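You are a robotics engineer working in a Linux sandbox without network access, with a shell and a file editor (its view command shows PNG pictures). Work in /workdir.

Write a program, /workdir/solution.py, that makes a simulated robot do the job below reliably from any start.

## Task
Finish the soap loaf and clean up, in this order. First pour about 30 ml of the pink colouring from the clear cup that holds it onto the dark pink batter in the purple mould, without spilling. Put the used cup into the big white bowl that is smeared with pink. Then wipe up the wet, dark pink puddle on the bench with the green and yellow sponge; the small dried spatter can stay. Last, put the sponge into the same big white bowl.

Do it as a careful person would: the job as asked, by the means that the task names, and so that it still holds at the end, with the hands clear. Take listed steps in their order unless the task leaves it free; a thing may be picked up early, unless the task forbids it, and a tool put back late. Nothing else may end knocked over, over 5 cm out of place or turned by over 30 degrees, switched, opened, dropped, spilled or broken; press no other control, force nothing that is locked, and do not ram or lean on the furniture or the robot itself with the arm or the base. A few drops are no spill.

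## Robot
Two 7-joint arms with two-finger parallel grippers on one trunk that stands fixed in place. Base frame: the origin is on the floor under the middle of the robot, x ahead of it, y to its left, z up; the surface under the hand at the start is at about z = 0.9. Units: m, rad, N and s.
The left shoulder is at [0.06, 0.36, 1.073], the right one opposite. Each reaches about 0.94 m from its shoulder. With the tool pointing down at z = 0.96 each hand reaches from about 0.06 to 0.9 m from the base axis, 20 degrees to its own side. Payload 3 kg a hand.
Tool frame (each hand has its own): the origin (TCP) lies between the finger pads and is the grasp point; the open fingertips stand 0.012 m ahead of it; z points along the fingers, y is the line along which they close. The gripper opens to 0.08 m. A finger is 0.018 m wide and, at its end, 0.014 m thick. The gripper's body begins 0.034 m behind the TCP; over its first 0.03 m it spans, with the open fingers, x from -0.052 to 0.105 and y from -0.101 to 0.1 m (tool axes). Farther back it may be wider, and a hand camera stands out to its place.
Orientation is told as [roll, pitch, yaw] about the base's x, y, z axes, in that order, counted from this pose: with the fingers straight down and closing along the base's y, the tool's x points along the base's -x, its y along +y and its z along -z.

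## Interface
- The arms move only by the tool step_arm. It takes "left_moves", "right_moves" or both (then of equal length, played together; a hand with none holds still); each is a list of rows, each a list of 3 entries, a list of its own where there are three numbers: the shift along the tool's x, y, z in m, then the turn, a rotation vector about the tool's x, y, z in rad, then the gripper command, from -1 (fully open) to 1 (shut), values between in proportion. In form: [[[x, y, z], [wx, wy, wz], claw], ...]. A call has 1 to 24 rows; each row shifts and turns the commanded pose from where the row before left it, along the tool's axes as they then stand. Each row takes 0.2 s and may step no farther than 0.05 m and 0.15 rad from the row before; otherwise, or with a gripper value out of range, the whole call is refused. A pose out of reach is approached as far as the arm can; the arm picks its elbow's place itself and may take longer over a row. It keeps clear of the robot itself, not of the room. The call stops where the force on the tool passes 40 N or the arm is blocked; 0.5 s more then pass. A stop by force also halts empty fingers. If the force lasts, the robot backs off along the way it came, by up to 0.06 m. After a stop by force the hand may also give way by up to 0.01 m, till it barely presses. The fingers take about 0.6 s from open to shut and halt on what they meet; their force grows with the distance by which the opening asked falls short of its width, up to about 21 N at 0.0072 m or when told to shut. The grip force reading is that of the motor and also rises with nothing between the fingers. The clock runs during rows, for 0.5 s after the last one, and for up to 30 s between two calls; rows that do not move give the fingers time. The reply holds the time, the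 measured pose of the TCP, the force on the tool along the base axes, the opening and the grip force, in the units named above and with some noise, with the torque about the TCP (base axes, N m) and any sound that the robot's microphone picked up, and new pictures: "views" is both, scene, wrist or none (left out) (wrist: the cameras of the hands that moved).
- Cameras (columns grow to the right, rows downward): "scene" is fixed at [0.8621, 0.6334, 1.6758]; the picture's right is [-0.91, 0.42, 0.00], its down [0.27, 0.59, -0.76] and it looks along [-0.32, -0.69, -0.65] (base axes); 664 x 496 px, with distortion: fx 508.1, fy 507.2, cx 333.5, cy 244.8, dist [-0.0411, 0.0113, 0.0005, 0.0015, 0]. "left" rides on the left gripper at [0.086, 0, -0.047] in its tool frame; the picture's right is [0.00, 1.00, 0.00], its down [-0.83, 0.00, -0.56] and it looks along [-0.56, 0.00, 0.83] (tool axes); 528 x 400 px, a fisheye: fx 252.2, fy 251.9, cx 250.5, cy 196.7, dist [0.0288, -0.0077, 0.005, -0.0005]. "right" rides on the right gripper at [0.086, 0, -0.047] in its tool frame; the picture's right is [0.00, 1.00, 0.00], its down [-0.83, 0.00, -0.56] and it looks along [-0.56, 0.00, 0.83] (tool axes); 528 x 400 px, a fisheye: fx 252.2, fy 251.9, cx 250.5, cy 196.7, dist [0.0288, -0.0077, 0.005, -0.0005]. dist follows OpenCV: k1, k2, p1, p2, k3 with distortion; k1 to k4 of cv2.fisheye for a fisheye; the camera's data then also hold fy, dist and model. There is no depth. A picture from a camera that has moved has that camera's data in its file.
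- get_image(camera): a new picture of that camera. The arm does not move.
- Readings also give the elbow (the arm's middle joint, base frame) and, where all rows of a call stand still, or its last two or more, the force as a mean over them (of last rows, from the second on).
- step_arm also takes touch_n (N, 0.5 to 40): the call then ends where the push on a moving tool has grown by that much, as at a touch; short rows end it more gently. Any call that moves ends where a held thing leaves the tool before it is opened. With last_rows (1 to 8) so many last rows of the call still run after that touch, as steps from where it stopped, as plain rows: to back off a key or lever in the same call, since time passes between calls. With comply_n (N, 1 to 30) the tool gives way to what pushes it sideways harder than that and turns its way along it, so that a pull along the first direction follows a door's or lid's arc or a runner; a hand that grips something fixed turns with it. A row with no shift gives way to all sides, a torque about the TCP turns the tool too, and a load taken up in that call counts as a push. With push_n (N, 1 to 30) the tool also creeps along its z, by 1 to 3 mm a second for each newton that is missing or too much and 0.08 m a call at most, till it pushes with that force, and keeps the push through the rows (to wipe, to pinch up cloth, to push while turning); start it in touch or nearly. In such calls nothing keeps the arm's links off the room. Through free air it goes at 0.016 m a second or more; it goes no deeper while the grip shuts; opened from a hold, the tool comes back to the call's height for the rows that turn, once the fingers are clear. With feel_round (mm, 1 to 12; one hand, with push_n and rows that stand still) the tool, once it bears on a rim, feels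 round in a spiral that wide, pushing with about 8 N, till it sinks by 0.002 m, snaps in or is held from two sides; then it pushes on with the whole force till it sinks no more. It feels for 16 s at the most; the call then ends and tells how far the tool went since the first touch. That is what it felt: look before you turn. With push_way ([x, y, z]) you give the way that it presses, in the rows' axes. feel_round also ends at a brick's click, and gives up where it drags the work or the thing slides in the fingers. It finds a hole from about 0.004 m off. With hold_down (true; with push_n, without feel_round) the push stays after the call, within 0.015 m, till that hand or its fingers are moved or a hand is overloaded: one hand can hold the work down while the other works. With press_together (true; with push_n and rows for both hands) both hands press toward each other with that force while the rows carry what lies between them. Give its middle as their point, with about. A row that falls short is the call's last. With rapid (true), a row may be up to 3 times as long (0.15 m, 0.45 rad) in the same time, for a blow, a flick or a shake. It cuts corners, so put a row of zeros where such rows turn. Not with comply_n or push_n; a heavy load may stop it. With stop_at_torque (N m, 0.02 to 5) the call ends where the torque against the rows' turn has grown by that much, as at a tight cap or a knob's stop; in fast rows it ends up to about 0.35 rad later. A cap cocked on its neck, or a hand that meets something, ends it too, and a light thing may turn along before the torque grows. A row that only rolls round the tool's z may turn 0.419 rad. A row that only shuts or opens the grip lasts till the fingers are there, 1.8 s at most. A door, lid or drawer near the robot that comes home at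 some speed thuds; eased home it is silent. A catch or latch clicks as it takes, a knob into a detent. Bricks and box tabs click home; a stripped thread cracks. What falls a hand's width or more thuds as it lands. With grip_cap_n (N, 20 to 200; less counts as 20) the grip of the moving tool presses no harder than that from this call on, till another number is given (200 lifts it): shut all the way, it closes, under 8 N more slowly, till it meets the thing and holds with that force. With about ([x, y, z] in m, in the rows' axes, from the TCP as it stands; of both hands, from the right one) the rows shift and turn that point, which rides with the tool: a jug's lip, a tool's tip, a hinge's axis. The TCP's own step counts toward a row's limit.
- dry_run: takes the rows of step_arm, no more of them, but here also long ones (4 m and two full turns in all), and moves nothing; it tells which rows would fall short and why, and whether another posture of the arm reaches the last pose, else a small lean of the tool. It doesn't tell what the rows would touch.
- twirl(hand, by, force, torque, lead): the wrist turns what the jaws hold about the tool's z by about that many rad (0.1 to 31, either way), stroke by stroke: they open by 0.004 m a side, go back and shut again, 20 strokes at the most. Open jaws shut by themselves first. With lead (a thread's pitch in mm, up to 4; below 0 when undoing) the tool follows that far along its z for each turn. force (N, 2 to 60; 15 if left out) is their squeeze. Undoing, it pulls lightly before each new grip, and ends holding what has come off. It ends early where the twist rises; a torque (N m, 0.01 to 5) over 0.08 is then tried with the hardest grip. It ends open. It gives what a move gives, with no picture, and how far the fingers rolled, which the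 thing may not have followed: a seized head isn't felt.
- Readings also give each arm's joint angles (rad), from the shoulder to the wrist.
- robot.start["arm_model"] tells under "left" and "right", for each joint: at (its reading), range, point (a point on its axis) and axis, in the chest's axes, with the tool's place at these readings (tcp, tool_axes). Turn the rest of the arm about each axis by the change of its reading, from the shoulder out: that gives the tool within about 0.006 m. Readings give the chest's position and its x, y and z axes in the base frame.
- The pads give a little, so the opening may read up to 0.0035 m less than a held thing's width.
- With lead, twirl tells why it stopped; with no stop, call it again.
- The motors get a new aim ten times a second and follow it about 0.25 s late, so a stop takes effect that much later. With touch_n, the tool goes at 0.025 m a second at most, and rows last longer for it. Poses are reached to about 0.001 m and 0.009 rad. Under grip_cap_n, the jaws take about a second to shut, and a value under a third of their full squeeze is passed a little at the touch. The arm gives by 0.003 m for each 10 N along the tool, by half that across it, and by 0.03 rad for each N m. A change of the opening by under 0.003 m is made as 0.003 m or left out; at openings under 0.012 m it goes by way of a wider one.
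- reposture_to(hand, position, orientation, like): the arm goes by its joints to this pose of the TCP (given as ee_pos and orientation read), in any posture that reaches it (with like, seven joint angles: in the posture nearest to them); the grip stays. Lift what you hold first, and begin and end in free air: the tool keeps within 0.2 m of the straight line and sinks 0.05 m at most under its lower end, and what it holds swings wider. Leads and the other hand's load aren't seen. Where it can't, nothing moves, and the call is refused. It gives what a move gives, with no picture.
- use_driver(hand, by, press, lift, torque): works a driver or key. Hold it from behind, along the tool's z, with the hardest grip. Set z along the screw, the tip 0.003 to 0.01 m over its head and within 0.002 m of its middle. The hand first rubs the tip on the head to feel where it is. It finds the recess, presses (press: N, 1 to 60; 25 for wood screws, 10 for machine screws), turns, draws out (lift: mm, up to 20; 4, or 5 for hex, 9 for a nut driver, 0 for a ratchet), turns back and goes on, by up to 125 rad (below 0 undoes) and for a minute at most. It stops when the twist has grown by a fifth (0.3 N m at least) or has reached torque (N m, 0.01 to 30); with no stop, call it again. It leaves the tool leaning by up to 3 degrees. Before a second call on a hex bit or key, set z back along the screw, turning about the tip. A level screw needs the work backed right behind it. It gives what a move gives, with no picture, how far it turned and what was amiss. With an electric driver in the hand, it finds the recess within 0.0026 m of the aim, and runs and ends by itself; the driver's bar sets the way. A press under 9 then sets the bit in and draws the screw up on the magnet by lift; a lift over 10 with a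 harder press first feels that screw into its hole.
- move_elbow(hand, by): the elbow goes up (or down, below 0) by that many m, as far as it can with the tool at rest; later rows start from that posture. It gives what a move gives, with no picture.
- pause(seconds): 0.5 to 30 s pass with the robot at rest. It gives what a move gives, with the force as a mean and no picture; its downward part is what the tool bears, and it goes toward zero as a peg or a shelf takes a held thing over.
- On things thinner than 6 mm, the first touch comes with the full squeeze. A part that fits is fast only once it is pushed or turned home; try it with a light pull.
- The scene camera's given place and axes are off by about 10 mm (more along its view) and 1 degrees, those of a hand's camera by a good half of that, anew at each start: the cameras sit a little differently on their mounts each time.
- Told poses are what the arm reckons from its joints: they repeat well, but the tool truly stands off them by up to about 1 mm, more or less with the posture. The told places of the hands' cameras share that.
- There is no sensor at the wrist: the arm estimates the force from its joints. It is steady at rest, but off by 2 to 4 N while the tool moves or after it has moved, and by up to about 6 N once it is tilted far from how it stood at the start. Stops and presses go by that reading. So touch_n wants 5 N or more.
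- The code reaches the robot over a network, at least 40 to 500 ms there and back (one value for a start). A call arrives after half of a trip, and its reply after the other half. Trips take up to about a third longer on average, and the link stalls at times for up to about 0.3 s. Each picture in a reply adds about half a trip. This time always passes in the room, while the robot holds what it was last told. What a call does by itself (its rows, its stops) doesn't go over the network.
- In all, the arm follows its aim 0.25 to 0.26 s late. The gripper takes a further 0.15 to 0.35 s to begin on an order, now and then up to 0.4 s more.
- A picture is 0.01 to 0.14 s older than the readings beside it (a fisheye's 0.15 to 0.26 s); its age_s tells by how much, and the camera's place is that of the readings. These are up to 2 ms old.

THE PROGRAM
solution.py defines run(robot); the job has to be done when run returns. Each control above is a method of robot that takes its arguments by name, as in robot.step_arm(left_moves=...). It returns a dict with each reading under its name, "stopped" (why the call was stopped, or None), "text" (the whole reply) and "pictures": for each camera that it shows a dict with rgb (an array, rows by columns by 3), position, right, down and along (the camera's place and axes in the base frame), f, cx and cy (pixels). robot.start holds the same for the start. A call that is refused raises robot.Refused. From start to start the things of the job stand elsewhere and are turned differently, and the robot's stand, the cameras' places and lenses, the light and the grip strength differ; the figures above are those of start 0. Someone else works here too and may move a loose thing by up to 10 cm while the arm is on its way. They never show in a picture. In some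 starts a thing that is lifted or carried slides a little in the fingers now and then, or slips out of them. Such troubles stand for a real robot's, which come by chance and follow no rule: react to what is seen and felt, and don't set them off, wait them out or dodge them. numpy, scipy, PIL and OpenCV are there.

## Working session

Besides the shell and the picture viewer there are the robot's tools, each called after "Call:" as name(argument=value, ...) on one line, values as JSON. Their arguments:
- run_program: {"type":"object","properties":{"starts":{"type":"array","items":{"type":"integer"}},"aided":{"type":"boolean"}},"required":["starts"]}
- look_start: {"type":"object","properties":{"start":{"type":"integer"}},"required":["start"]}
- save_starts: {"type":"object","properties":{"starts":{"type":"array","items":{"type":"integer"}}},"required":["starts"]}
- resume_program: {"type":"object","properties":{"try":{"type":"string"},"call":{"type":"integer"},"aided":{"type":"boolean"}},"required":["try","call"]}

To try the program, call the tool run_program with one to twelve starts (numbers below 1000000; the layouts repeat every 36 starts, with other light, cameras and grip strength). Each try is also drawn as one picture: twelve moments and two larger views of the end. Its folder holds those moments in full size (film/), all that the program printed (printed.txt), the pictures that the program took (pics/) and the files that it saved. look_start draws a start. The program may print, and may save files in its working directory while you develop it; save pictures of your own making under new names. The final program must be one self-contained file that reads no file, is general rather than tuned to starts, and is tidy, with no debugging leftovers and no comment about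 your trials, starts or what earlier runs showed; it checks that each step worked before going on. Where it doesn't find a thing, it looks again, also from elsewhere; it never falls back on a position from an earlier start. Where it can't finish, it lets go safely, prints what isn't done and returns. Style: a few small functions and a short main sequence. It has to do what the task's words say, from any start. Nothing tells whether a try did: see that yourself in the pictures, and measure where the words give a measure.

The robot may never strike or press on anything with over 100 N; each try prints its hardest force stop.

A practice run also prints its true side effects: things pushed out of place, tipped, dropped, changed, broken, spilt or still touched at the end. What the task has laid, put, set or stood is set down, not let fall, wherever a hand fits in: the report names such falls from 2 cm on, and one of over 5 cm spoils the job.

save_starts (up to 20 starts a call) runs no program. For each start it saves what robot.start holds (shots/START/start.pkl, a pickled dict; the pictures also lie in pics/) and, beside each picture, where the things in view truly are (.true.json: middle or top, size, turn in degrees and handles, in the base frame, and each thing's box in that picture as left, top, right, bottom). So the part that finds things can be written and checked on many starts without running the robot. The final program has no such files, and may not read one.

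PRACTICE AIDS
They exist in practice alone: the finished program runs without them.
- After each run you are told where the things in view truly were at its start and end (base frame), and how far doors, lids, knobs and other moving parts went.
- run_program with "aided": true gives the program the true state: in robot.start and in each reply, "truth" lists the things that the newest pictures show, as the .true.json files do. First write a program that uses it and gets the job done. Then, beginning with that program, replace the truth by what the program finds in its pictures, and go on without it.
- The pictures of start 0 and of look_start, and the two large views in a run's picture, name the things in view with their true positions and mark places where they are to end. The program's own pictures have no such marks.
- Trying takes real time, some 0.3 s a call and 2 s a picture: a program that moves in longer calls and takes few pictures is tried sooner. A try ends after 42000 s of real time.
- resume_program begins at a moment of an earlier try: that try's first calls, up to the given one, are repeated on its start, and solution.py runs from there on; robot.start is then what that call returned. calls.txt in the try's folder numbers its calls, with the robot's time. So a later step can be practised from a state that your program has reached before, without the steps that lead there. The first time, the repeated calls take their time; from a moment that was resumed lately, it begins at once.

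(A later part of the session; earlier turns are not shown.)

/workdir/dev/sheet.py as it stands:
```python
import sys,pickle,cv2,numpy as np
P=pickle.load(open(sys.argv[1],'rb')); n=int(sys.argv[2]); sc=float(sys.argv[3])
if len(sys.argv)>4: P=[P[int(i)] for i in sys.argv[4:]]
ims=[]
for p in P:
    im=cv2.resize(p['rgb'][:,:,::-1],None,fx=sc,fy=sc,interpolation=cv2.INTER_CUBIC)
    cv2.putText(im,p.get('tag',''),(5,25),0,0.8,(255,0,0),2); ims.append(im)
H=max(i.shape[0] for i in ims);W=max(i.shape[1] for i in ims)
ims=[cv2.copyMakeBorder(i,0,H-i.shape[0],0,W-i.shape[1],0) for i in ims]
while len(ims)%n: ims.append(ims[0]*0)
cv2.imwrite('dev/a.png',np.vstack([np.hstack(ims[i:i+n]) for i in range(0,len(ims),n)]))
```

Call:
resume_program(try="007_start11", call=75, aided=true)

```text
start 11: the program ran to its end; ended at 181 s after 29 calls; force stops 0; side effects: sponge is still touched; picture: runs/008_start11/film.png
truly, at the start (base frame, m): colour cup middle [0.426, -0.236, 0.939], turned 1.0 degrees; purple soap mould middle [0.893, -0.117, 0.943], turned -94.0 degrees; batter bowl middle [0.797, 0.089, 0.962], turned -96.0 degrees; sponge middle [0.342, -0.114, 0.916]; jar lid middle [0.725, -0.449, 1.009], turned -90.0 degrees; jar lid middle [0.714, -0.385, 0.983], turned -90.0 degrees; gold mica jar middle [0.725, -0.449, 0.995], turned -90.0 degrees; bottle cap middle [0.741, -0.619, 1.093], turned -60.0 degrees; bottle cap middle [0.811, -0.355, 1.057], turned 0.0 degrees; jar lid middle [0.726, -0.448, 0.973], turned 80.0 degrees; jar lid middle [0.727, -0.517, 0.973], turned -125.0 degrees; jar lid middle [0.781, -0.463, 0.993], turned -88.0 degrees; sugar jar middle [0.714, -0.385, 0.943], turned -90.0 degrees; umber oxide jar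 middle [0.726, -0.448, 0.938], turned 80.0 degrees; jar lid middle [0.78, -0.407, 0.951], turned -162.0 degrees; lotion base bottle middle [0.811, -0.355, 0.981], turned 0.0 degrees
truly, at the end (base frame, m): colour cup middle [0.795, 0.059, 0.943], turned 40.0 degrees; purple soap mould middle [0.893, -0.117, 0.943], turned -94.0 degrees; batter bowl middle [0.818, 0.08, 0.962], turned -87.0 degrees; sponge middle [0.567, -0.001, 1.084]; brown measuring spoon middle [0.761, 0.2, 0.908], turned -154.0 degrees; blender button middle [0.738, 0.245, 0.953], slid to -0.0 (shut 0.0, open 0.002); steel measuring spoon middle [0.749, 0.212, 0.906], turned -167.0 degrees; stick blender middle [0.699, 0.252, 0.925], turned 79.0 degrees; black spatula middle [0.37, -0.598, 0.905], turned -90.0 degrees; batter scoop middle [0.778, -0.249, 0.914], turned -1.0 degrees; jar lid middle [0.888, 0.2, 1.047], turned -120.0 degrees; wooden mould box middle [0.893, -0.117, 0.938], turned -94.0 degrees; pink ball tool middle [0.733, -0.275, 0.917], turned 2.0 degrees; red cloth middle [0.806, -0.246, 0.906], its own corners [[0.671, -0.187, 0.902], [0.683, -0.167, 0.902], [0.916, -0.205, 0.947], [0.924, -0.175, 0.902]], 48% lying open; thermometer button middle [0.709, 0.327, 0.932], slid to -0.0 (shut 0.0, open 0.002); soy wax jar middle [0.888, 0.2, 0.976], turned -120.0 degrees
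truly, parts that move: blender button slides from 0 (shut) to 2 (open) mm: -0 at the start, -0 to -0 on the way, -0 at the end; scoop release wire turns from 0 (shut) to 2 (open) degrees: -0 at the start, -0 to -0 on the way, -0 at the end; thermometer button slides from 0 (shut) to 2 (open) mm: -0 at the start, -0 to -0 on the way, -0 at the end
e': 'sponge', 'centre': [0.5, 0.079, 0.916], 'corners': [[0.544, 0.049, 0.929], [0.545, 0.109, 0.929], [0.455, 0.109, 0.929], [0.455, 0.049, 0.929]], 'top_z': 0.932} in tool [ 0.0011 -0.0007  0.0841] q [2.075, 0.241, -1.541, 2.244, 0.307, 0.911, 0.337]
left go [0.534 0.079 0.984] err mm [ 0.9 -0.1  0.3] ang 0.0056 F [1.4, -0.3, 0.3] gap 0.0799 t 164.2
   tilted {'name': 'sponge', 'centre': [0.5, 0.079, 0.916], 'corners': [[0.544, 0.049, 0.929], [0.545, 0.109, 0.929], [0.455, 0.109, 0.929], [0.455, 0.049, 0.929]], 'top_z': 0.932} in tool [-0.0299 -0.      0.0706] q [0.965, 0.799, -0.808, 1.37, 0.677, 2.086, 0.112]
left go [0.534 0.079 0.924] err mm [0.6 0.1 0.3] ang 0.0037 F [0.9, -1.2, 0.7] gap 0.0799 t 167.6
   around {'name': 'sponge', 'centre': [0.5, 0.079, 0.916], 'corners': [[0.544, 0.049, 0.929], [0.545, 0.109, 0.929], [0.455, 0.109, 0.929], [0.455, 0.049, 0.929]], 'top_z': 0.932} in tool [ 0.0159 -0.0002  0.0318] q [0.965, 0.874, -0.787, 1.41, 0.709, 1.995, 0.072]
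left grip 0.3 gap 0.0302 force 9.1 [2.2, -0.1, 3.1]
left grip 0.3 gap 0.0302 force 9.1 [2.1, -0.1, 2.9]
   gripped {'name': 'sponge', 'centre': [0.499, 0.079, 0.917], 'corners': [[0.543, 0.057, 0.905], [0.543, 0.099, 0.905], [0.455, 0.11, 0.929], [0.454, 0.049, 0.929]], 'top_z': 0.933} in tool [ 0.0172 -0.0002  0.0332] q [0.963, 0.873, -0.787, 1.408, 0.709, 1.995, 0.072]
left go [0.534 0.079 0.954] err mm [ 1.4 -0.4  0.5] ang 0.0063 F [2.0, -2.2, -0.6] gap 0.0298 t 174.4
left go [0.534 0.079 1.074] err mm [ 0.8 -0.3  0.8] ang 0.0061 F [0.6, -1.1, -0.2] gap 0.0297 t 175.8
left go [0.534 0.079 1.074] err mm [0.7 0.  0.1] ang 0.0051 F [-0.1, -0.8, 0.2] gap 0.0297 t 178.6
   hanging {'name': 'sponge', 'centre': [0.535, 0.079, 1.036], 'corners': [[0.563, 0.06, 1.075], [0.563, 0.097, 1.075], [0.51, 0.111, 1.009], [0.51, 0.048, 1.01]], 'top_z': 1.086} in tool [ 0.0128 -0.0001  0.0359] q [1.656, -0.232, -1.051, 2.267, -0.581, 0.771, 0.962]
   hanging {'name': 'sponge', 'centre': [0.535, 0.079, 1.036], 'corners': [[0.563, 0.06, 1.075], [0.563, 0.097, 1.075], [0.509, 0.11, 1.009], [0.51, 0.048, 1.01]], 'top_z': 1.086} in tool None q None
left go [0.58 0.   1.12] err mm [ 0.7 -1.1 -0.6] ang 0.0077 F [0.4, -0.4, -0.4] gap 0.0297 t 180.4
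   marks {'name': 'sponge', 'centre': [0.568, -0.001, 1.084], 'corners': [[0.607, -0.02, 1.111], [0.608, 0.017, 1.111], [0.531, 0.029, 1.056], [0.53, -0.031, 1.056]], 'top_z': 1.13} in tool [ 0.0129 -0.0001  0.0353] q [1.484, 0.405, -1.045, 1.627, 0.356, 1.314, 0.379]
```

```bash
cd /workdir && cut -c1-290 runs/008_start11/printed.txt | tail -18; python3 dev/sheet.py runs/008_start11/e.pkl 3 1.0
```

```text
left go [0.5   0.08  0.922] err mm [ 1.2 -0.5  0.5] ang 0.0073 F [0.6, 0.7, 0.7] gap 0.0209 t 157.4
left grip -1.0 gap 0.0799 force 0.0 [0.7, 1.0, 0.4]
left go [0.5  0.08 1.  ] err mm [ 0.9 -0.1  0.1] ang 0.0076 F [0.1, 0.0, 0.4] gap 0.0799 t 161.1
   laid {'name': 'sponge', 'centre': [0.5, 0.079, 0.916], 'corners': [[0.544, 0.049, 0.929], [0.545, 0.109, 0.929], [0.455, 0.109, 0.929], [0.455, 0.049, 0.929]], 'top_z': 0.932} in tool [ 0.0011 -0.0007  0.0841] q [2.075, 0.241, -1.541, 2.244, 0.307, 0.911, 0.337]
left go [0.534 0.079 0.984] err mm [ 0.9 -0.1  0.3] ang 0.0056 F [1.4, -0.3, 0.3] gap 0.0799 t 164.2
   tilted {'name': 'sponge', 'centre': [0.5, 0.079, 0.916], 'corners': [[0.544, 0.049, 0.929], [0.545, 0.109, 0.929], [0.455, 0.109, 0.929], [0.455, 0.049, 0.929]], 'top_z': 0.932} in tool [-0.0299 -0.      0.0706] q [0.965, 0.799, -0.808, 1.37, 0.677, 2.086, 0.112]
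left go [0.534 0.079 0.924] err mm [0.6 0.1 0.3] ang 0.0037 F [0.9, -1.2, 0.7] gap 0.0799 t 167.6
   around {'name': 'sponge', 'centre': [0.5, 0.079, 0.916], 'corners': [[0.544, 0.049, 0.929], [0.545, 0.109, 0.929], [0.455, 0.109, 0.929], [0.455, 0.049, 0.929]], 'top_z': 0.932} in tool [ 0.0159 -0.0002  0.0318] q [0.965, 0.874, -0.787, 1.41, 0.709, 1.995, 0.072]
left grip 0.3 gap 0.0302 force 9.1 [2.2, -0.1, 3.1]
left grip 0.3 gap 0.0302 force 9.1 [2.1, -0.1, 2.9]
   gripped {'name': 'sponge', 'centre': [0.499, 0.079, 0.917], 'corners': [[0.543, 0.057, 0.905], [0.543, 0.099, 0.905], [0.455, 0.11, 0.929], [0.454, 0.049, 0.929]], 'top_z': 0.933} in tool [ 0.0172 -0.0002  0.0332] q [0.963, 0.873, -0.787, 1.408, 0.709, 1.995, 0.072]
left go [0.534 0.079 0.954] err mm [ 1.4 -0.4  0.5] ang 0.0063 F [2.0, -2.2, -0.6] gap 0.0298 t 174.4
left go [0.534 0.079 1.074] err mm [ 0.8 -0.3  0.8] ang 0.0061 F [0.6, -1.1, -0.2] gap 0.0297 t 175.8
left go [0.534 0.079 1.074] err mm [0.7 0.  0.1] ang 0.0051 F [-0.1, -0.8, 0.2] gap 0.0297 t 178.6
   hanging {'name': 'sponge', 'centre': [0.535, 0.079, 1.036], 'corners': [[0.563, 0.06, 1.075], [0.563, 0.097, 1.075], [0.51, 0.111, 1.009], [0.51, 0.048, 1.01]], 'top_z': 1.086} in tool [ 0.0128 -0.0001  0.0359] q [1.656, -0.232, -1.051, 2.267, -0.581, 0.771, 0.962]
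   hanging {'name': 'sponge', 'centre': [0.535, 0.079, 1.036], 'corners': [[0.563, 0.06, 1.075], [0.563, 0.097, 1.075], [0.509, 0.11, 1.009], [0.51, 0.048, 1.01]], 'top_z': 1.086} in tool None q None
left go [0.58 0.   1.12] err mm [ 0.7 -1.1 -0.6] ang 0.0077 F [0.4, -0.4, -0.4] gap 0.0297 t 180.4
   marks {'name': 'sponge', 'centre': [0.568, -0.001, 1.084], 'corners': [[0.607, -0.02, 1.111], [0.608, 0.017, 1.111], [0.531, 0.029, 1.056], [0.53, -0.031, 1.056]], 'top_z': 1.13} in tool [ 0.0129 -0.0001  0.0353] q [1.484, 0.405, -1.045, 1.627, 0.356, 1.314, 0.379]
```

View /workdir/dev/a.png

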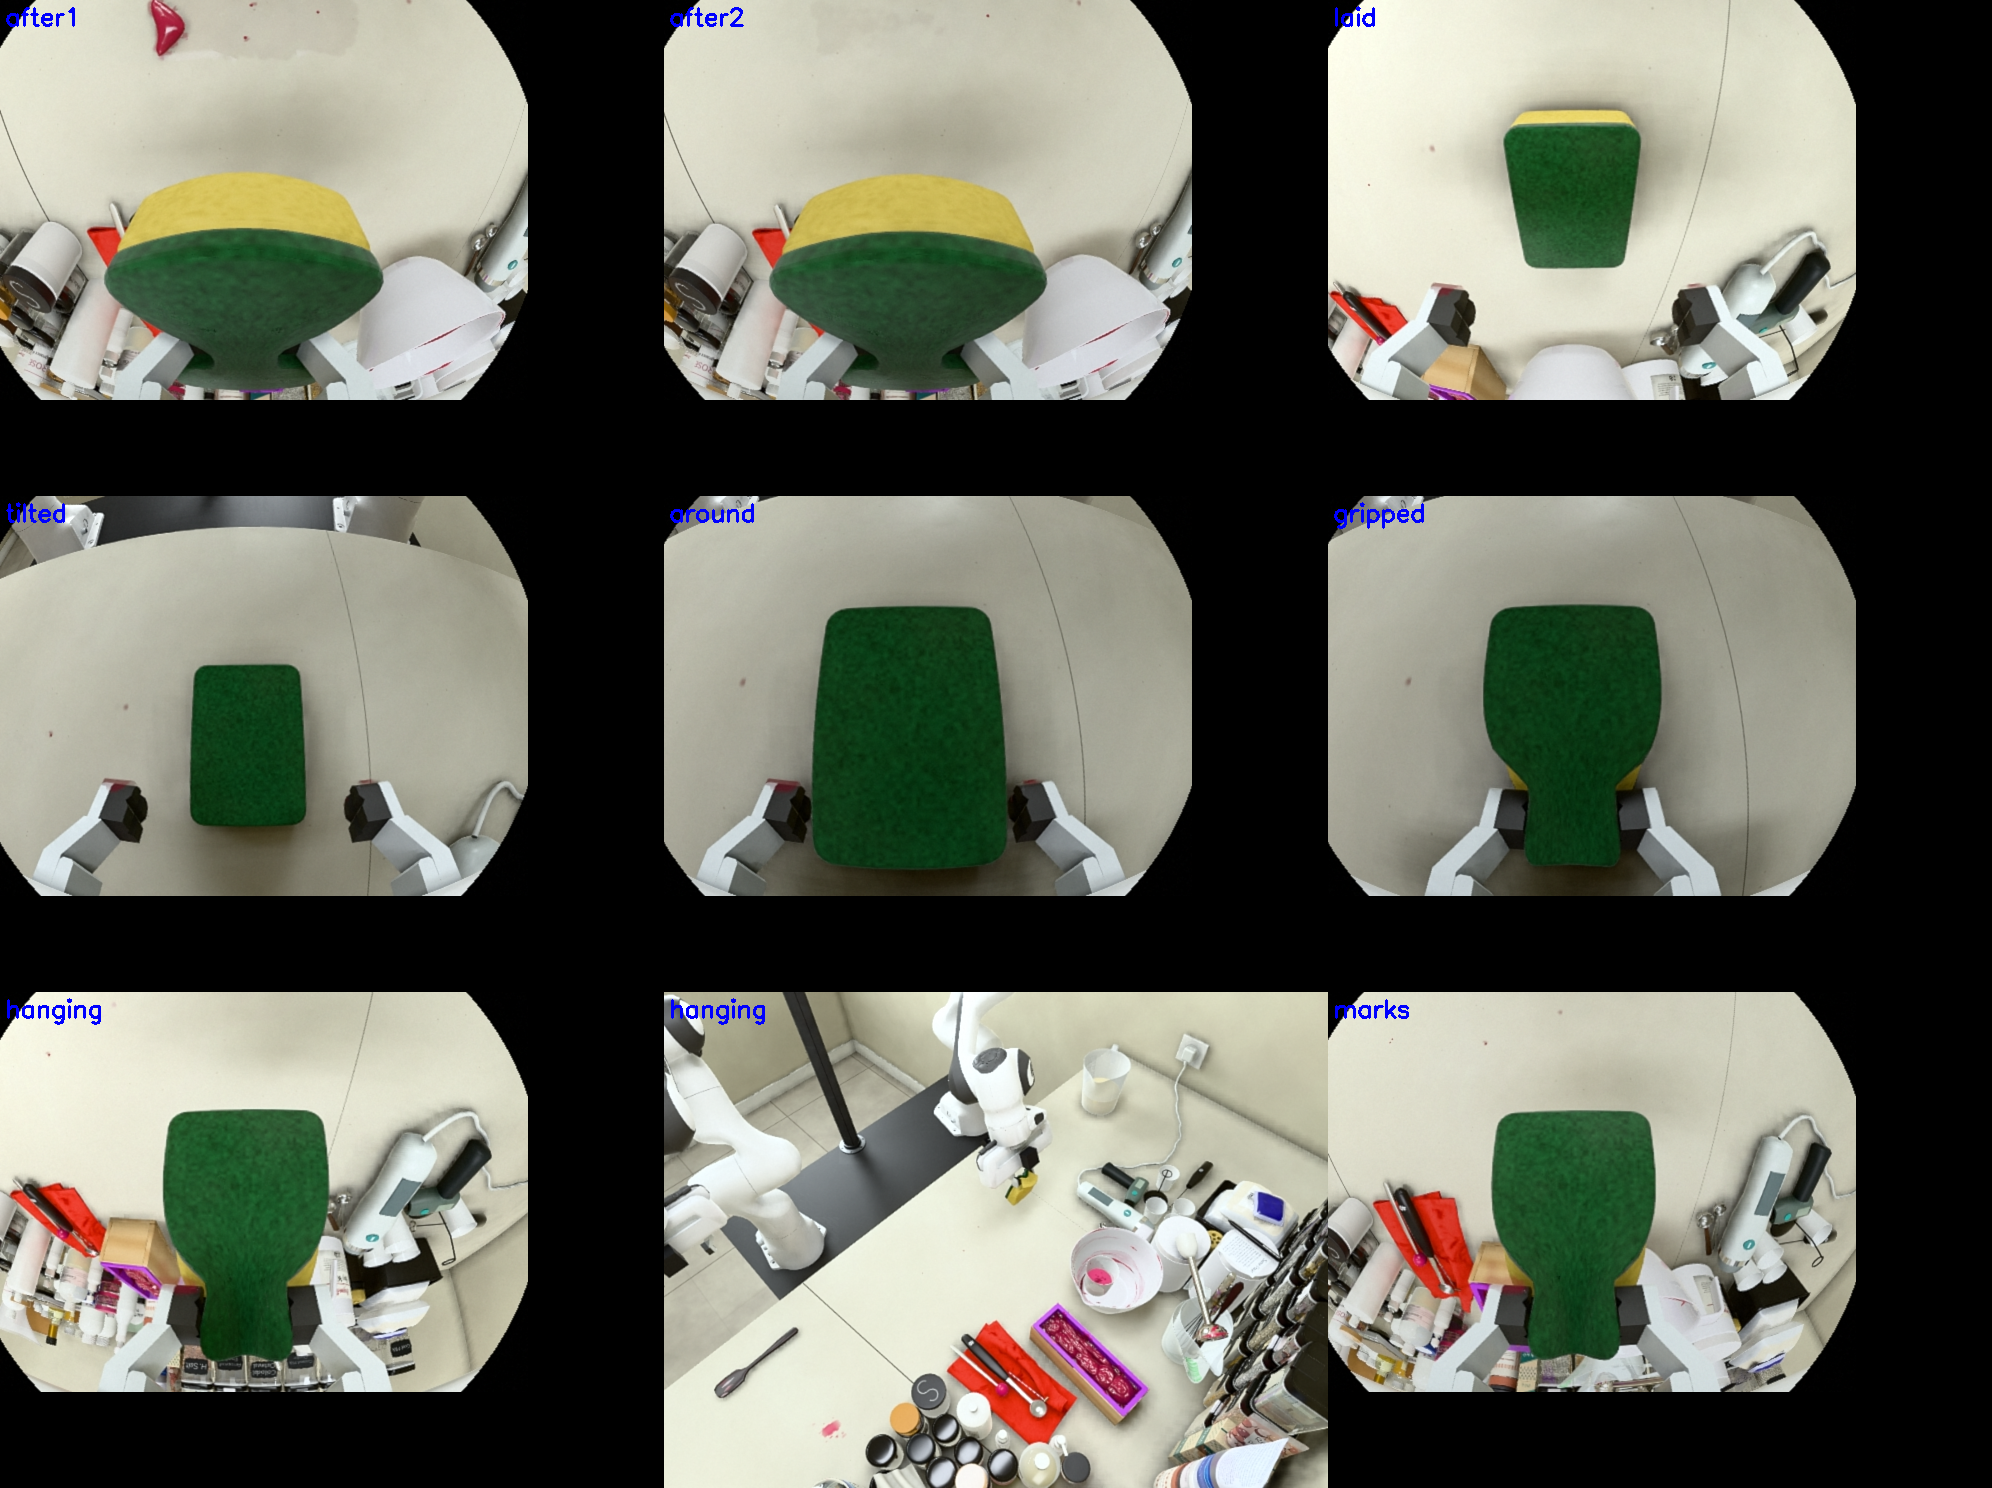

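```bash
cd /workdir && cat > dev/base.py <<'E'
import numpy as np, cv2, pickle
from scipy.spatial.transform import Rotation as Rot
BENCH=0.9
UP=np.array([0.,0.,1.])
def turn(v): return Rot.from_rotvec(v).as_matrix()
def frame(yaw=0.,tilt=0.): return turn([0,0,yaw])@turn([0,tilt,0])@np.diag([-1.,1.,-1.])
def heading(a): return np.array([np.cos(a),np.sin(a),0.])
def at(xy,z): return np.array([xy[0],xy[1],z])
class Trouble(Exception): pass
class Slipped(Trouble): pass
class Arm:
    def __init__(s,robot,hand):
        s.robot,s.hand=robot,hand; s.side=1 if hand=='left' else -1
        s.reading=robot.start; s.p,s.R=s.measured(); s.claw=-1.
    def read(s,name): return s.reading[f'{s.hand}_{name}']
    def measured(s): return np.array(s.read('ee_pos')),Rot.from_euler('xyz',s.read('orientation')).as_matrix()@frame()
    def yaw(s,R):
        mid=-1.2*s.side
        return (np.arctan2(-R[0,1],R[1,1])-mid+np.pi)%(2*np.pi)-np.pi+mid
    def follow(s,poses,**opt):
        for i in range(0,len(poses),24):
            rows=[]
            for p,R in poses[i:i+24]:
                rows.append([(s.R.T@(p-s.p)).tolist(),Rot.from_matrix(s.R.T@R).as_rotvec().tolist(),s.claw]); s.p,s.R=p,R
            s.reading=s.robot.step_arm(**{s.hand+'_moves':rows},views='none',**opt)
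            p,R=s.measured(); why=s.reading['stopped']
            if why or np.linalg.norm(p-s.p)>0.008:
                print('   STOP',s.hand,why,np.round(p,4),np.round(s.p,4),s.read('finger_gap'),s.read('gripper_force'),s.reading['t'])
                s.p,s.R=p,R
                return why or 'fell short'
    def go(s,p,R=None,speed=0.18,spin=0.55,**opt):
        R=s.R if R is None else R; p=np.array(p,float)
        y0,y1=s.yaw(s.R),s.yaw(R); A=turn([0,0,-y0])@s.R; w=Rot.from_matrix(turn([0,0,-y1])@R@A.T).as_rotvec()
        n=int(max(np.linalg.norm(p-s.p)/speed,np.hypot(y1-y0,np.linalg.norm(w))/spin)/0.2)+1
        k=np.arange(1,n+1)/n
        return s.follow([(s.p+t*(p-s.p),turn([0,0,y0+t*(y1-y0)])@turn(t*w)@A) for t in k],**opt)
    def grip(s,gap):
        s.claw=float(1-gap/0.04)
        for _ in range(2):
            if not s.follow([(s.p,s.R)]*6): break
    def look(s):
        r=s.robot.get_image(camera=s.hand); pic=dict(r['pictures'][s.hand]); pic['tcp'],pic['R']=s.measured(); pic['truth']=r.get('truth'); pic['hand']=s.hand; pic['gap']=s.read('finger_gap')
        return pic
E
cat > dev/e6.py <<'E'
PICS=[]; KNOWN={}
def snap(A,tag,name=None):
    p=A.look(); p['tag']=tag; PICS.append(p)
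    for t in p['truth']: KNOWN[t['name']]=t
    t=KNOWN.get(name)
    print(tag,A.reading['t'],t and (t['centre'],t.get('tilt'),np.round(p['R'].T@(np.array(t['centre'])-p['tcp']),4).tolist()),'gap',p['gap'],A.read('gripper_force'),'q',A.read('joint angles'))
    return t and np.array(t['centre'])
def sponge_yaw():
    C=np.array(KNOWN['sponge']['corners'])[:,:2]; d=max([C[1]-C[0],C[2]-C[1]],key=np.linalg.norm); return np.arctan2(d[1],d[0])
CUP='colour cup'
def orbit(A,c,tag,yaws):
    for yaw in yaws:
        A.go(at(c,1.07)+0.055*heading(yaw),frame(yaw)); c=snap(A,f'{tag}{yaw:.1f}',CUP)
    return c
def take_cup(A,c,R,depth,tag):
    for k in range(4):
        for j in range(3):
            A.go(at(c,1.06),R); A.go(at(c,1.01),R); c2=snap(A,tag+'near',CUP)
            if np.linalg.norm(c2-c)<0.002: break
            c=c2; print('MOVED'); A.go(A.p+0.06*UP)
        A.go(at(c,0.978-depth),speed=0.04,touch_n=8); A.grip(0); snap(A,tag+'held',CUP)
        why=A.go(A.p+0.14*UP,speed=0.06)
        if not why: snap(A,tag+'lifted',CUP); return
        A.grip(0.08); A.go(at(A.p,1.1)); c=snap(A,tag+'slipped',CUP)
def run(robot):
    try: job(robot)
    finally: pickle.dump(PICS,open('e.pkl','wb'))
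def job(robot):
    for t in robot.start['truth']: KNOWN[t['name']]=t
    L,R=Arm(robot,'left'),Arm(robot,'right')
    m=np.array(KNOWN['purple soap mould']['centre']); b=np.array(KNOWN['batter bowl']['centre'])+[-0.002,-0.017,0]
    L.go([0.35,0.42,1.25],frame(-1.3,-0.2))
    R.go([0.47,-0.15,1.28],frame(0,0.4)); c=snap(R,'survey',CUP)
    R.go([0.62,-0.08,1.22],frame(0,0)); snap(R,'mould')
    c=orbit(R,c,'Rorbit',(1.5,-1.5,0))
    take_cup(R,c,frame(0),0.008,'R')
    R.go(at(m,1.13)-[0.3,0.03,0],frame(np.pi+0.2),speed=0.1)
    ax=heading(np.radians(-4))
    def pose(t):
        F=frame(np.pi+0.2,t); lip=at(m-0.048*ax,0.995+max(0.078*np.cos(t),0.04))
        return lip-F@[-0.036,0,-0.008],F
    p,F=pose(np.radians(40)); R.go(p+[-0.03,0,0.03],F,speed=0.08,spin=0.25); R.go(p,speed=0.05); snap(R,'t40',CUP)
    final=64+int(robot.start['left_ee_pos'][0]*1e4)%9
    for a,z in ((40,55),(55,final)):
        R.follow([pose(np.radians(t)) for t in np.linspace(a,z,2*(z-a)+1)[1:]]); snap(R,f't{z}',CUP)
    R.reading=robot.pause(seconds=4); snap(R,'final',CUP)
    R.follow([pose(np.radians(t)) for t in np.linspace(final,40,13)[1:]])
    R.go(p+[-0.03,0,0.03],speed=0.05); R.go(at(m,1.13)-[0.28,0.03,0],frame(np.pi+0.2),speed=0.08,spin=0.25); snap(R,'upright',CUP)
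    snap(L,'spot'); sp=np.array(KNOWN['sponge']['centre']); pud=m+[-0.392,0.015,0]
    spot=max(([m[0]-dx,y] for dx in (0.35,0.4,0.45) for y in np.arange(-0.2,0.15,0.02)),key=lambda q:min(np.linalg.norm(q-sp[:2]),np.linalg.norm(q-pud[:2])+0.03,0.14)-0.1*abs(q[1]))
    R.go(at(spot,1.1),speed=0.1); R.go(at(spot,0.99),speed=0.08); R.go(at(spot,0.962),speed=0.015,touch_n=5); R.grip(0.08); R.go(at(spot,1.07),speed=0.08)
    c=orbit(R,spot,'Rafter',(3.0,1.5,0))
    R.go(at(R.p,1.2)); R.go([0.35,-0.5,1.25],frame(0))
    L.go([0.5,0.05,1.28],frame(0,0.4)); c=snap(L,'Lsurvey',CUP)
    c=orbit(L,c,'Lorbit',(1.0,-1.0,-3.0))
    L.go(at(L.p,1.17)); L.go(at(b,1.17)-[0.1,-0.02,0],frame(np.pi,0.45)); snap(L,'bowl','batter bowl')
    L.go(at(c,1.15),frame(np.pi,0.14))
    take_cup(L,c,frame(np.pi,0.14),0.0,'L')
    L.go(at(b,1.12)-[0.05,-0.01,0],frame(np.pi+0.25,0.14),speed=0.1); snap(L,'overbowl',CUP)
    L.go(at(b,1.06),speed=0.06); L.go(at(b,1.025)+[0.021,0,0],speed=0.05); L.go(at(L.p,0.985),speed=0.015,touch_n=5); print('z',L.p[2]); L.grip(0.08)
    L.go(at(L.p,1.03),speed=0.05); L.go(at(b,1.12)-[0.06,-0.02,0],speed=0.1); L.go(at(b,1.17)-[0.1,-0.02,0],frame(np.pi,0.45)); snap(L,'cupin',CUP)
    L.go([0.45,0.05,1.28],frame(0,0.4)); s=snap(L,'Lsurvey2','sponge')
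    L.go(at(pud,1.1)+[0.03,0,0],frame(0,0.2)); snap(L,'puddle')
    for k in range(3):
        for j in range(3):
            a=(sponge_yaw()+np.pi/2+0.6)%np.pi-np.pi/2-0.6
            L.go(at(s,1.06),frame(a)); L.go(at(s,0.985)); s2=snap(L,'sp near','sponge')
            if np.linalg.norm(s2-s)<0.003: break
            s=s2; print('MOVED')
        L.go(at(s,0.926),speed=0.05,touch_n=8); L.grip(0.036)
        why=L.go(at(s,0.99),speed=0.08); snap(L,'sp lifted','sponge')
        if L.read('gripper_force')>3: break
        L.grip(0.08); L.go(at(s,1.1)); s=snap(L,'sp slipped','sponge')
    for k,(a,z) in enumerate(((0.08,-0.06),(-0.13,0.07),(0.13,-0.07))):
        L.go(at(pud,0.96)+[0,a,0],frame(0)); L.go(at(L.p,0.9225),speed=0.05); f=L.read('force')
        L.go(at(pud,0.9225)+[0,z,0],speed=0.025); print('F',f,L.read('force')); L.go(at(L.p,0.96),speed=0.05)
        L.go(at(pud,1.08)+[0.06,0,0],frame(0,0.1)); snap(L,f'wiped{k}','sponge')
    lay=np.array([m[0]-0.36,0.1])
    L.go(at(lay,0.99),frame(-0.5)); L.go(at(lay,0.926),speed=0.05); L.grip(0.08); L.go(at(lay,1.03)); s=snap(L,'laid','sponge')
    a=(sponge_yaw()+np.pi/2)%np.pi-np.pi/2; g=at(s,0.925)-0.036*heading(a); F=frame(np.pi+a,np.radians(55))
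    L.go(at(g,1.05),frame(np.pi+a)); L.go(g+0.06*UP,F); snap(L,'slant','sponge'); L.go(g,speed=0.04,touch_n=6); L.grip(0.03)
    L.go(g+0.06*UP,speed=0.06); L.go(at(g,1.14),frame(np.pi,-0.1),speed=0.1); snap(L,'hang','sponge')
    L.go(at(b,1.135)-[0.055,0,0],speed=0.1); snap(L,'sp over','sponge')
    L.go(at(b,1.06)-[0.055,0,0],speed=0.05); L.go(at(b,1.02)-[0.05,0,0],speed=0.04); L.go(at(b,0.99)-[0.045,0,0],speed=0.015,touch_n=5); print('z',L.p[2]); snap(L,'sp in','sponge'); print(KNOWN['sponge'])
    L.grip(0.07); snap(L,'sp free','sponge'); print(KNOWN['sponge']); L.go(at(L.p,1.08),speed=0.05); L.go(at(b,1.17)-[0.1,-0.02,0],frame(np.pi,0.45)); snap(L,'end','sponge'); print(KNOWN['sponge'],KNOWN[CUP],KNOWN['batter bowl'])
E
cat dev/base.py dev/e6.py > solution.py
```

```text
(no output)
```

Call:
run_program(starts=[23], aided=true)

```text
start 23: the program ran to its end; ended at 281 s after 139 calls; force stops 0; side effects: colour cup broken; picture: runs/009_start23/film.png
truly, at the start (base frame, m): colour cup middle [0.567, -0.172, 0.939], turned -98.0 degrees; purple soap mould middle [0.892, -0.017, 0.943], turned -94.0 degrees; batter bowl middle [0.797, 0.189, 0.962], turned -96.0 degrees; sponge middle [0.439, 0.202, 0.916]; blender button middle [0.738, 0.345, 0.953], slid to -0.0 (shut 0.0, open 0.002); stick blender middle [0.699, 0.351, 0.925], turned 79.0 degrees; jar lid middle [0.714, -0.285, 0.983], turned -90.0 degrees
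truly, at the end (base frame, m): colour cup middle [0.826, 0.171, 0.943], turned 109.0 degrees; purple soap mould middle [0.892, -0.017, 0.943], turned -94.0 degrees; batter bowl middle [0.803, 0.189, 0.962], turned -95.0 degrees; sponge middle [0.754, 0.172, 0.953]; jar lid middle [0.888, 0.3, 1.047], turned -120.0 degrees; blender button middle [0.738, 0.345, 0.953], slid to -0.0 (shut 0.0, open 0.002); blender shaft middle [0.97, 0.217, 1.06], turned 168.0 degrees; brown measuring spoon middle [0.761, 0.3, 0.908], turned -154.0 degrees; stick blender middle [0.699, 0.351, 0.925], turned 79.0 degrees; steel measuring spoon middle [0.749, 0.312, 0.906], turned -167.0 degrees; soy wax jar middle [0.888, 0.3, 0.976], turned -120.0 degrees; thermometer button middle [0.709, 0.426, 0.932], slid to -0.0 (shut 0.0, open 0.002); recipe note middle [1.0, 0.312, 1.101], its own corners [[0.962, 0.348, 1.1], [0.954, 0.287, 1.099], [1.038, 0.275, 1.1], [1.046, 0.337, 1.1]], 100% lying open; small mixing cup middle [0.778, 0.413, 0.928], turned -90.0 degrees; black spatula middle [0.37, -0.498, 0.905], turned -90.0 degrees; jar lid middle [1.006, 0.328, 1.092], turned -120.0 degrees
truly, parts that move: blender button slides from 0 (shut) to 2 (open) mm: -0 at the start, -0 to -0 on the way, -0 at the end; mister head slides from 0 (shut) to 7 (open) mm: -0 at the start, -0 to -0 on the way, -0 at the end; scoop release wire turns from 0 (shut) to 2 (open) degrees: -0 at the start, -0 to -0 on the way, -0 at the end; pump head slides from 0 (shut) to 7 (open) mm: -0 at the start, -0 to -0 on the way, -0 at the end; thermometer button slides from 0 (shut) to 2 (open) mm: -0 at the start, -0 to -0 on the way, -0 at the end
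.0688]) gap 0.0799 0.2 q [0.339, -0.29, 0.065, 2.628, 0.019, 0.805, -1.772]
sp lifted 179.7 ([0.439, 0.201, 0.977], None, [0.0006, 0.0002, 0.0128]) gap 0.0382 7.3 q [0.34, -0.298, 0.061, 2.621, 0.019, 0.819, -1.772]
F [-1.4, -0.2, 4.2] [0.3, 5.0, 3.7]
wiped0 197.0 ([0.557, -0.002, 1.066], None, [0.0011, 0.0003, 0.0137]) gap 0.0382 7.4 q [0.344, 0.265, 0.3, 1.695, -0.021, 1.278, 0.642]
F [0.0, 1.1, 4.4] [0.0, -3.5, 3.2]
wiped1 213.6 ([0.556, -0.002, 1.066], None, [0.0016, 0.0004, 0.014]) gap 0.0378 6.8 q [0.319, 0.264, 0.33, 1.7, -0.031, 1.272, 0.654]
F [0.4, 1.3, 3.4] [-0.9, 2.7, 3.8]
wiped2 230.3 ([0.556, -0.003, 1.067], None, [0.0012, 0.0002, 0.0132]) gap 0.0378 7.1 q [0.332, 0.264, 0.314, 1.698, -0.024, 1.272, 0.651]
laid 238.4 ([0.53, 0.1, 0.916], None, [0.0006, 0.0001, 0.1143]) gap 0.0799 0.0 q [0.215, 0.016, 0.293, 2.161, -0.009, 0.969, 0.016]
slant 251.2 ([0.53, 0.1, 0.916], None, [-0.0356, -0.0001, 0.0697]) gap 0.0799 0.1 q [1.824, -0.752, -1.468, 2.595, -2.407, 0.522, -1.356]
hang 262.1 ([0.504, 0.117, 1.101], None, [0.0104, -0.0012, 0.0386]) gap 0.0317 6.1 q [1.953, -0.538, -1.23, 1.997, -0.44, 1.44, -2.264]
sp over 265.7 ([0.746, 0.172, 1.096], None, [0.0104, 0.0004, 0.039]) gap 0.0317 6.6 q [2.848, -0.876, -2.002, 0.953, -0.726, 1.766, -2.581]
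z 0.99
sp in 273.1 ([0.753, 0.172, 0.952], None, [0.009, -0.0004, 0.0389]) gap 0.0317 6.8 q [2.738, -0.977, -2.037, 1.251, -0.796, 1.473, -2.51]
{'name': 'sponge', 'centre': [0.753, 0.172, 0.952], 'corners': [[0.784, 0.142, 0.917], [0.784, 0.202, 0.917], [0.727, 0.196, 0.987], [0.719, 0.155, 0.987]], 'top_z': 1.001}
sp free 275.8 ([0.754, 0.172, 0.952], None, [0.0099, -0.0004, 0.0387]) gap 0.0698 0.1 q [2.737, -0.976, -2.035, 1.253, -0.798, 1.471, -2.508]
{'name': 'sponge', 'centre': [0.754, 0.172, 0.952], 'corners': [[0.784, 0.142, 0.917], [0.784, 0.202, 0.917], [0.723, 0.202, 0.988], [0.723, 0.142, 0.988]], 'top_z': 1.001}
end 280.8 ([0.754, 0.172, 0.953], None, [-0.0407, 0.0186, 0.2222]) gap 0.0698 0.0 q [2.094, -0.476, -1.6, 1.834, -0.805, 0.97, -2.391]
{'name': 'sponge', 'centre': [0.754, 0.172, 0.953], 'corners': [[0.784, 0.142, 0.917], [0.784, 0.202, 0.917], [0.723, 0.202, 0.988], [0.723, 0.142, 0.988]], 'top_z': 1.001} {'name': 'colour cup', 'centre': [0.826, 0.171, 0.943], 'size': [0.075, 0.073, 0.078], 'yaw': 109.0, 'tilt': 0, 'foot_top_z': [0.904, 0.982]} {'name': 'batter bowl', 'centre': [0.803, 0.189, 0.962], 'size': [0.263, 0.191, 0.125], 'yaw': -95.0, 'tilt': 0, 'foot_top_z': [0.9, 1.025]}
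```

```bash
cd /workdir; d=$(ls -d runs/*_start23 | tail -1); cut -c1-330 $d/printed.txt | head -40; python3 dev/sheet.py $d/e.pkl 7 0.54
```

```text
survey 4.6 ([0.567, -0.172, 0.939], 0, [-0.2227, -0.0229, 0.2763]) gap 0.0799 0.0 q [0.232, -0.026, 0.159, 1.524, 0.169, 2.011, 0.433]
mould 6.7 None gap 0.0799 0.2 q [0.298, 0.234, 0.195, 1.384, -0.042, 1.532, 0.494]
Rorbit1.5 10.6 ([0.567, -0.172, 0.939], 0, [0.0554, 0.0002, 0.1307]) gap 0.0799 0.0 q [0.197, 0.056, 0.25, 2.005, -0.01, 1.08, -1.052]
Rorbit-1.5 18.0 ([0.567, -0.172, 0.939], 0, [0.0553, 0.0001, 0.1308]) gap 0.0799 0.0 q [0.096, -0.054, 0.159, 2.136, 0.007, 1.063, 1.752]
Rorbit0.0 21.8 ([0.567, -0.172, 0.939], 0, [0.0547, -0.0006, 0.1318]) gap 0.0799 0.0 q [0.12, 0.14, 0.213, 1.895, -0.035, 1.114, 0.347]
Rnear 24.4 ([0.567, -0.172, 0.939], 0, [-0.0006, 0.0003, 0.0716]) gap 0.0799 0.1 q [0.133, 0.051, 0.225, 2.173, -0.016, 0.925, 0.368]
Rheld 29.4 ([0.567, -0.172, 0.939], 0, [-0.0005, 0.0001, 0.0306]) gap 0.0634 35.8 q [0.134, 0.11, 0.223, 2.213, -0.033, 0.824, 0.382]
Rlifted 32.9 ([0.566, -0.172, 1.08], 0, [0.0002, 0.0001, 0.0302]) gap 0.0634 36.0 q [0.131, -0.049, 0.22, 2.023, 0.01, 1.171, 0.349]
t40 46.7 ([0.894, -0.002, 1.046], 40, [-0.0002, -0.0016, 0.0305]) gap 0.0634 36.0 q [0.302, 0.916, 0.222, 0.937, -0.485, 0.654, -2.676]
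t55 54.4 ([0.894, -0.002, 1.046], 55, [-0.0002, -0.0011, 0.0303]) gap 0.0634 35.5 q [0.387, 0.827, -0.01, 1.196, -0.696, 0.22, -2.347]
t68 61.4 ([0.892, -0.002, 1.054], 68, [0.0013, -0.0011, 0.0308]) gap 0.0634 35.8 q [0.717, 0.911, -0.616, 1.229, -0.874, -0.117, -1.794]
final 66.4 ([0.892, -0.002, 1.054], 68, [0.0007, -0.0012, 0.0305]) gap 0.0634 35.4 q [0.712, 0.909, -0.611, 1.227, -0.874, -0.115, -1.798]
upright 75.3 ([0.612, -0.047, 1.099], 0, [-0.0001, -0.0001, 0.0305]) gap 0.0634 35.7 q [0.12, 0.264, 0.452, 1.6, -0.115, 1.307, -2.752]
spot 3.1 None gap 0.0799 0.0 q [0.211, -0.88, -0.332, 2.332, -0.059, 1.607, -1.316]
   STOP right stopped in row 10 (right hand): the force on the tool changed by as much as was asked; the commanded pose now lies on the row's line, as far along as the tool got [0.5416 0.1007 0.97  ] [0.542 0.1   0.962] 0.0634 35.7 83.4
Rafter3.0 89.4 ([0.54, 0.1, 0.939], 0, [0.0519, -0.0004, 0.1313]) gap 0.0799 0.0 q [0.365, 0.293, 0.524, 1.728, -0.166, 1.161, -2.066]
Rafter1.5 93.3 ([0.54, 0.1, 0.939], 0, [0.0543, -0.0003, 0.1309]) gap 0.0799 0.1 q [0.592, 0.529, 0.304, 1.349, -0.159, 1.286, -0.602]
Rafter0.0 97.2 ([0.54, 0.1, 0.939], 0, [0.0539, 0.0003, 0.1317]) gap 0.0799 0.1 q [0.658, 0.508, 0.07, 1.356, -0.033, 1.279, 0.73]
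Lsurvey 107.2 ([0.54, 0.1, 0.939], 0, [-0.1692, 0.0497, 0.2994]) gap 0.0799 0.0 q [0.211, 0.253, 0.393, 1.185, 0.141, 2.047, 0.653]
Lorbit1.0 110.3 ([0.54, 0.1, 0.939], 0, [0.0546, 0.0009, 0.1319]) gap 0.0799 0.1 q [0.115, 0.017, 0.283, 2.051, -0.003, 1.072, 1.4]
Lorbit-1.0 115.1 ([0.54, 0.1, 0.939], 0, [0.0566, -0.0005, 0.1313]) gap 0.0799 0.0 q [0.152, 0.152, 0.41, 1.892, -0.068, 1.105, -0.417]
Lorbit-3.0 120.0 ([0.54, 0.1, 0.939], 0, [0.0551, -0.0009, 0.1318]) gap 0.0799 0.0 q [0.155, -0.141, 0.393, 2.222, 0.066, 1.052, -2.492]
bowl 124.2 ([0.797, 0.189, 0.962], 0, [0.0005, 0.0025, 0.2325]) gap 0.0799 0.2 q [0.044, 0.063, 0.239, 1.88, -0.192, 0.771, -2.752]
Lnear 129.1 ([0.54, 0.1, 0.939], 0, [-0.0103, -0.0005, 0.0708]) gap 0.0799 0.0 q [0.168, 0.012, 0.344, 2.257, -0.112, 0.752, -2.552]
Lheld 133.5 ([0.54, 0.099, 0.939], 0, [-0.0059, 0.0003, 0.0393]) gap 0.0616 40.5 q [0.168, 0.065, 0.342, 2.285, -0.141, 0.675, -2.527]
Llifted 137.0 ([0.54, 0.1, 1.08], 0, [-0.0052, 0.0004, 0.0387]) gap 0.0616 40.5 q [0.173, -0.113, 0.33, 2.101, -0.033, 1.025, -2.62]
overbowl 140.4 ([0.745, 0.182, 1.081], 0, [-0.0053, -0.0003, 0.0404]) gap 0.0616 40.5 q [0.042, 0.429, 0.293, 1.398, -0.206, 1.216, -2.529]
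   STOP left stopped in row 14 (left hand): the force on the tool changed by as much as was asked; the commanded pose now lies on the row's line, as far along as the tool got [0.8162 0.1718 0.991 ] [0.816 0.172 0.985] 0.0616 40.1 148.1
z 0.991
cupin 155.8 ([0.816, 0.171, 0.943], 0, [0.0105, 0.0202, 0.2573]) gap 0.0799 0.1 q [-0.045, 0.063, 0.333, 1.887, -0.204, 0.768, -2.742]
Lsurvey2 163.4 ([0.439, 0.202, 0.916], None, [-0.1343, 0.1527, 0.3386]) gap 0.0799 0.0 q [0.267, 0.077, 0.323, 1.41, 0.215, 1.986, 0.656]
puddle 165.6 None gap 0.0799 0.0 q [0.323, 0.236, 0.333, 1.677, 0.044, 1.405, 0.649]
sp near 172.1 ([0.439, 0.202, 0.916], None, [0.0016, 0.0002, 0.0688]) gap 0.0799 0.2 q [0.339, -0.29, 0.065, 2.628, 0.019, 0.805, -1.772]
sp lifted 179.7 ([0.439, 0.201, 0.977], None, [0.0006, 0.0002, 0.0128]) gap 0.0382 7.3 q [0.34, -0.298, 0.061, 2.621, 0.019, 0.819, -1.772]
F [-1.4, -0.2, 4.2] [0.3, 5.0, 3.7]
wiped0 197.0 ([0.557, -0.002, 1.066], None, [0.0011, 0.0003, 0.0137]) gap 0.0382 7.4 q [0.344, 0.265, 0.3, 1.695, -0.021, 1.278, 0.642]
F [0.0, 1.1, 4.4] [0.0, -3.5, 3.2]
wiped1 213.6 ([0.556, -0.002, 1.066], None, [0.0016, 0.0004, 0.014]) gap 0.0378 6.8 q [0.319, 0.264, 0.33, 1.7, -0.031, 1.272, 0.654]
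F [0.4, 1.3, 3.4] [-0.9, 2.7, 3.8]
wiped2 230.3 ([0.556, -0.003, 1.067], None, [0.0012, 0.0002, 0.0132]) gap 0.0378 7.1 q [0.332, 0.264, 0.314, 1.698, -0.024, 1.272, 0.651]
```

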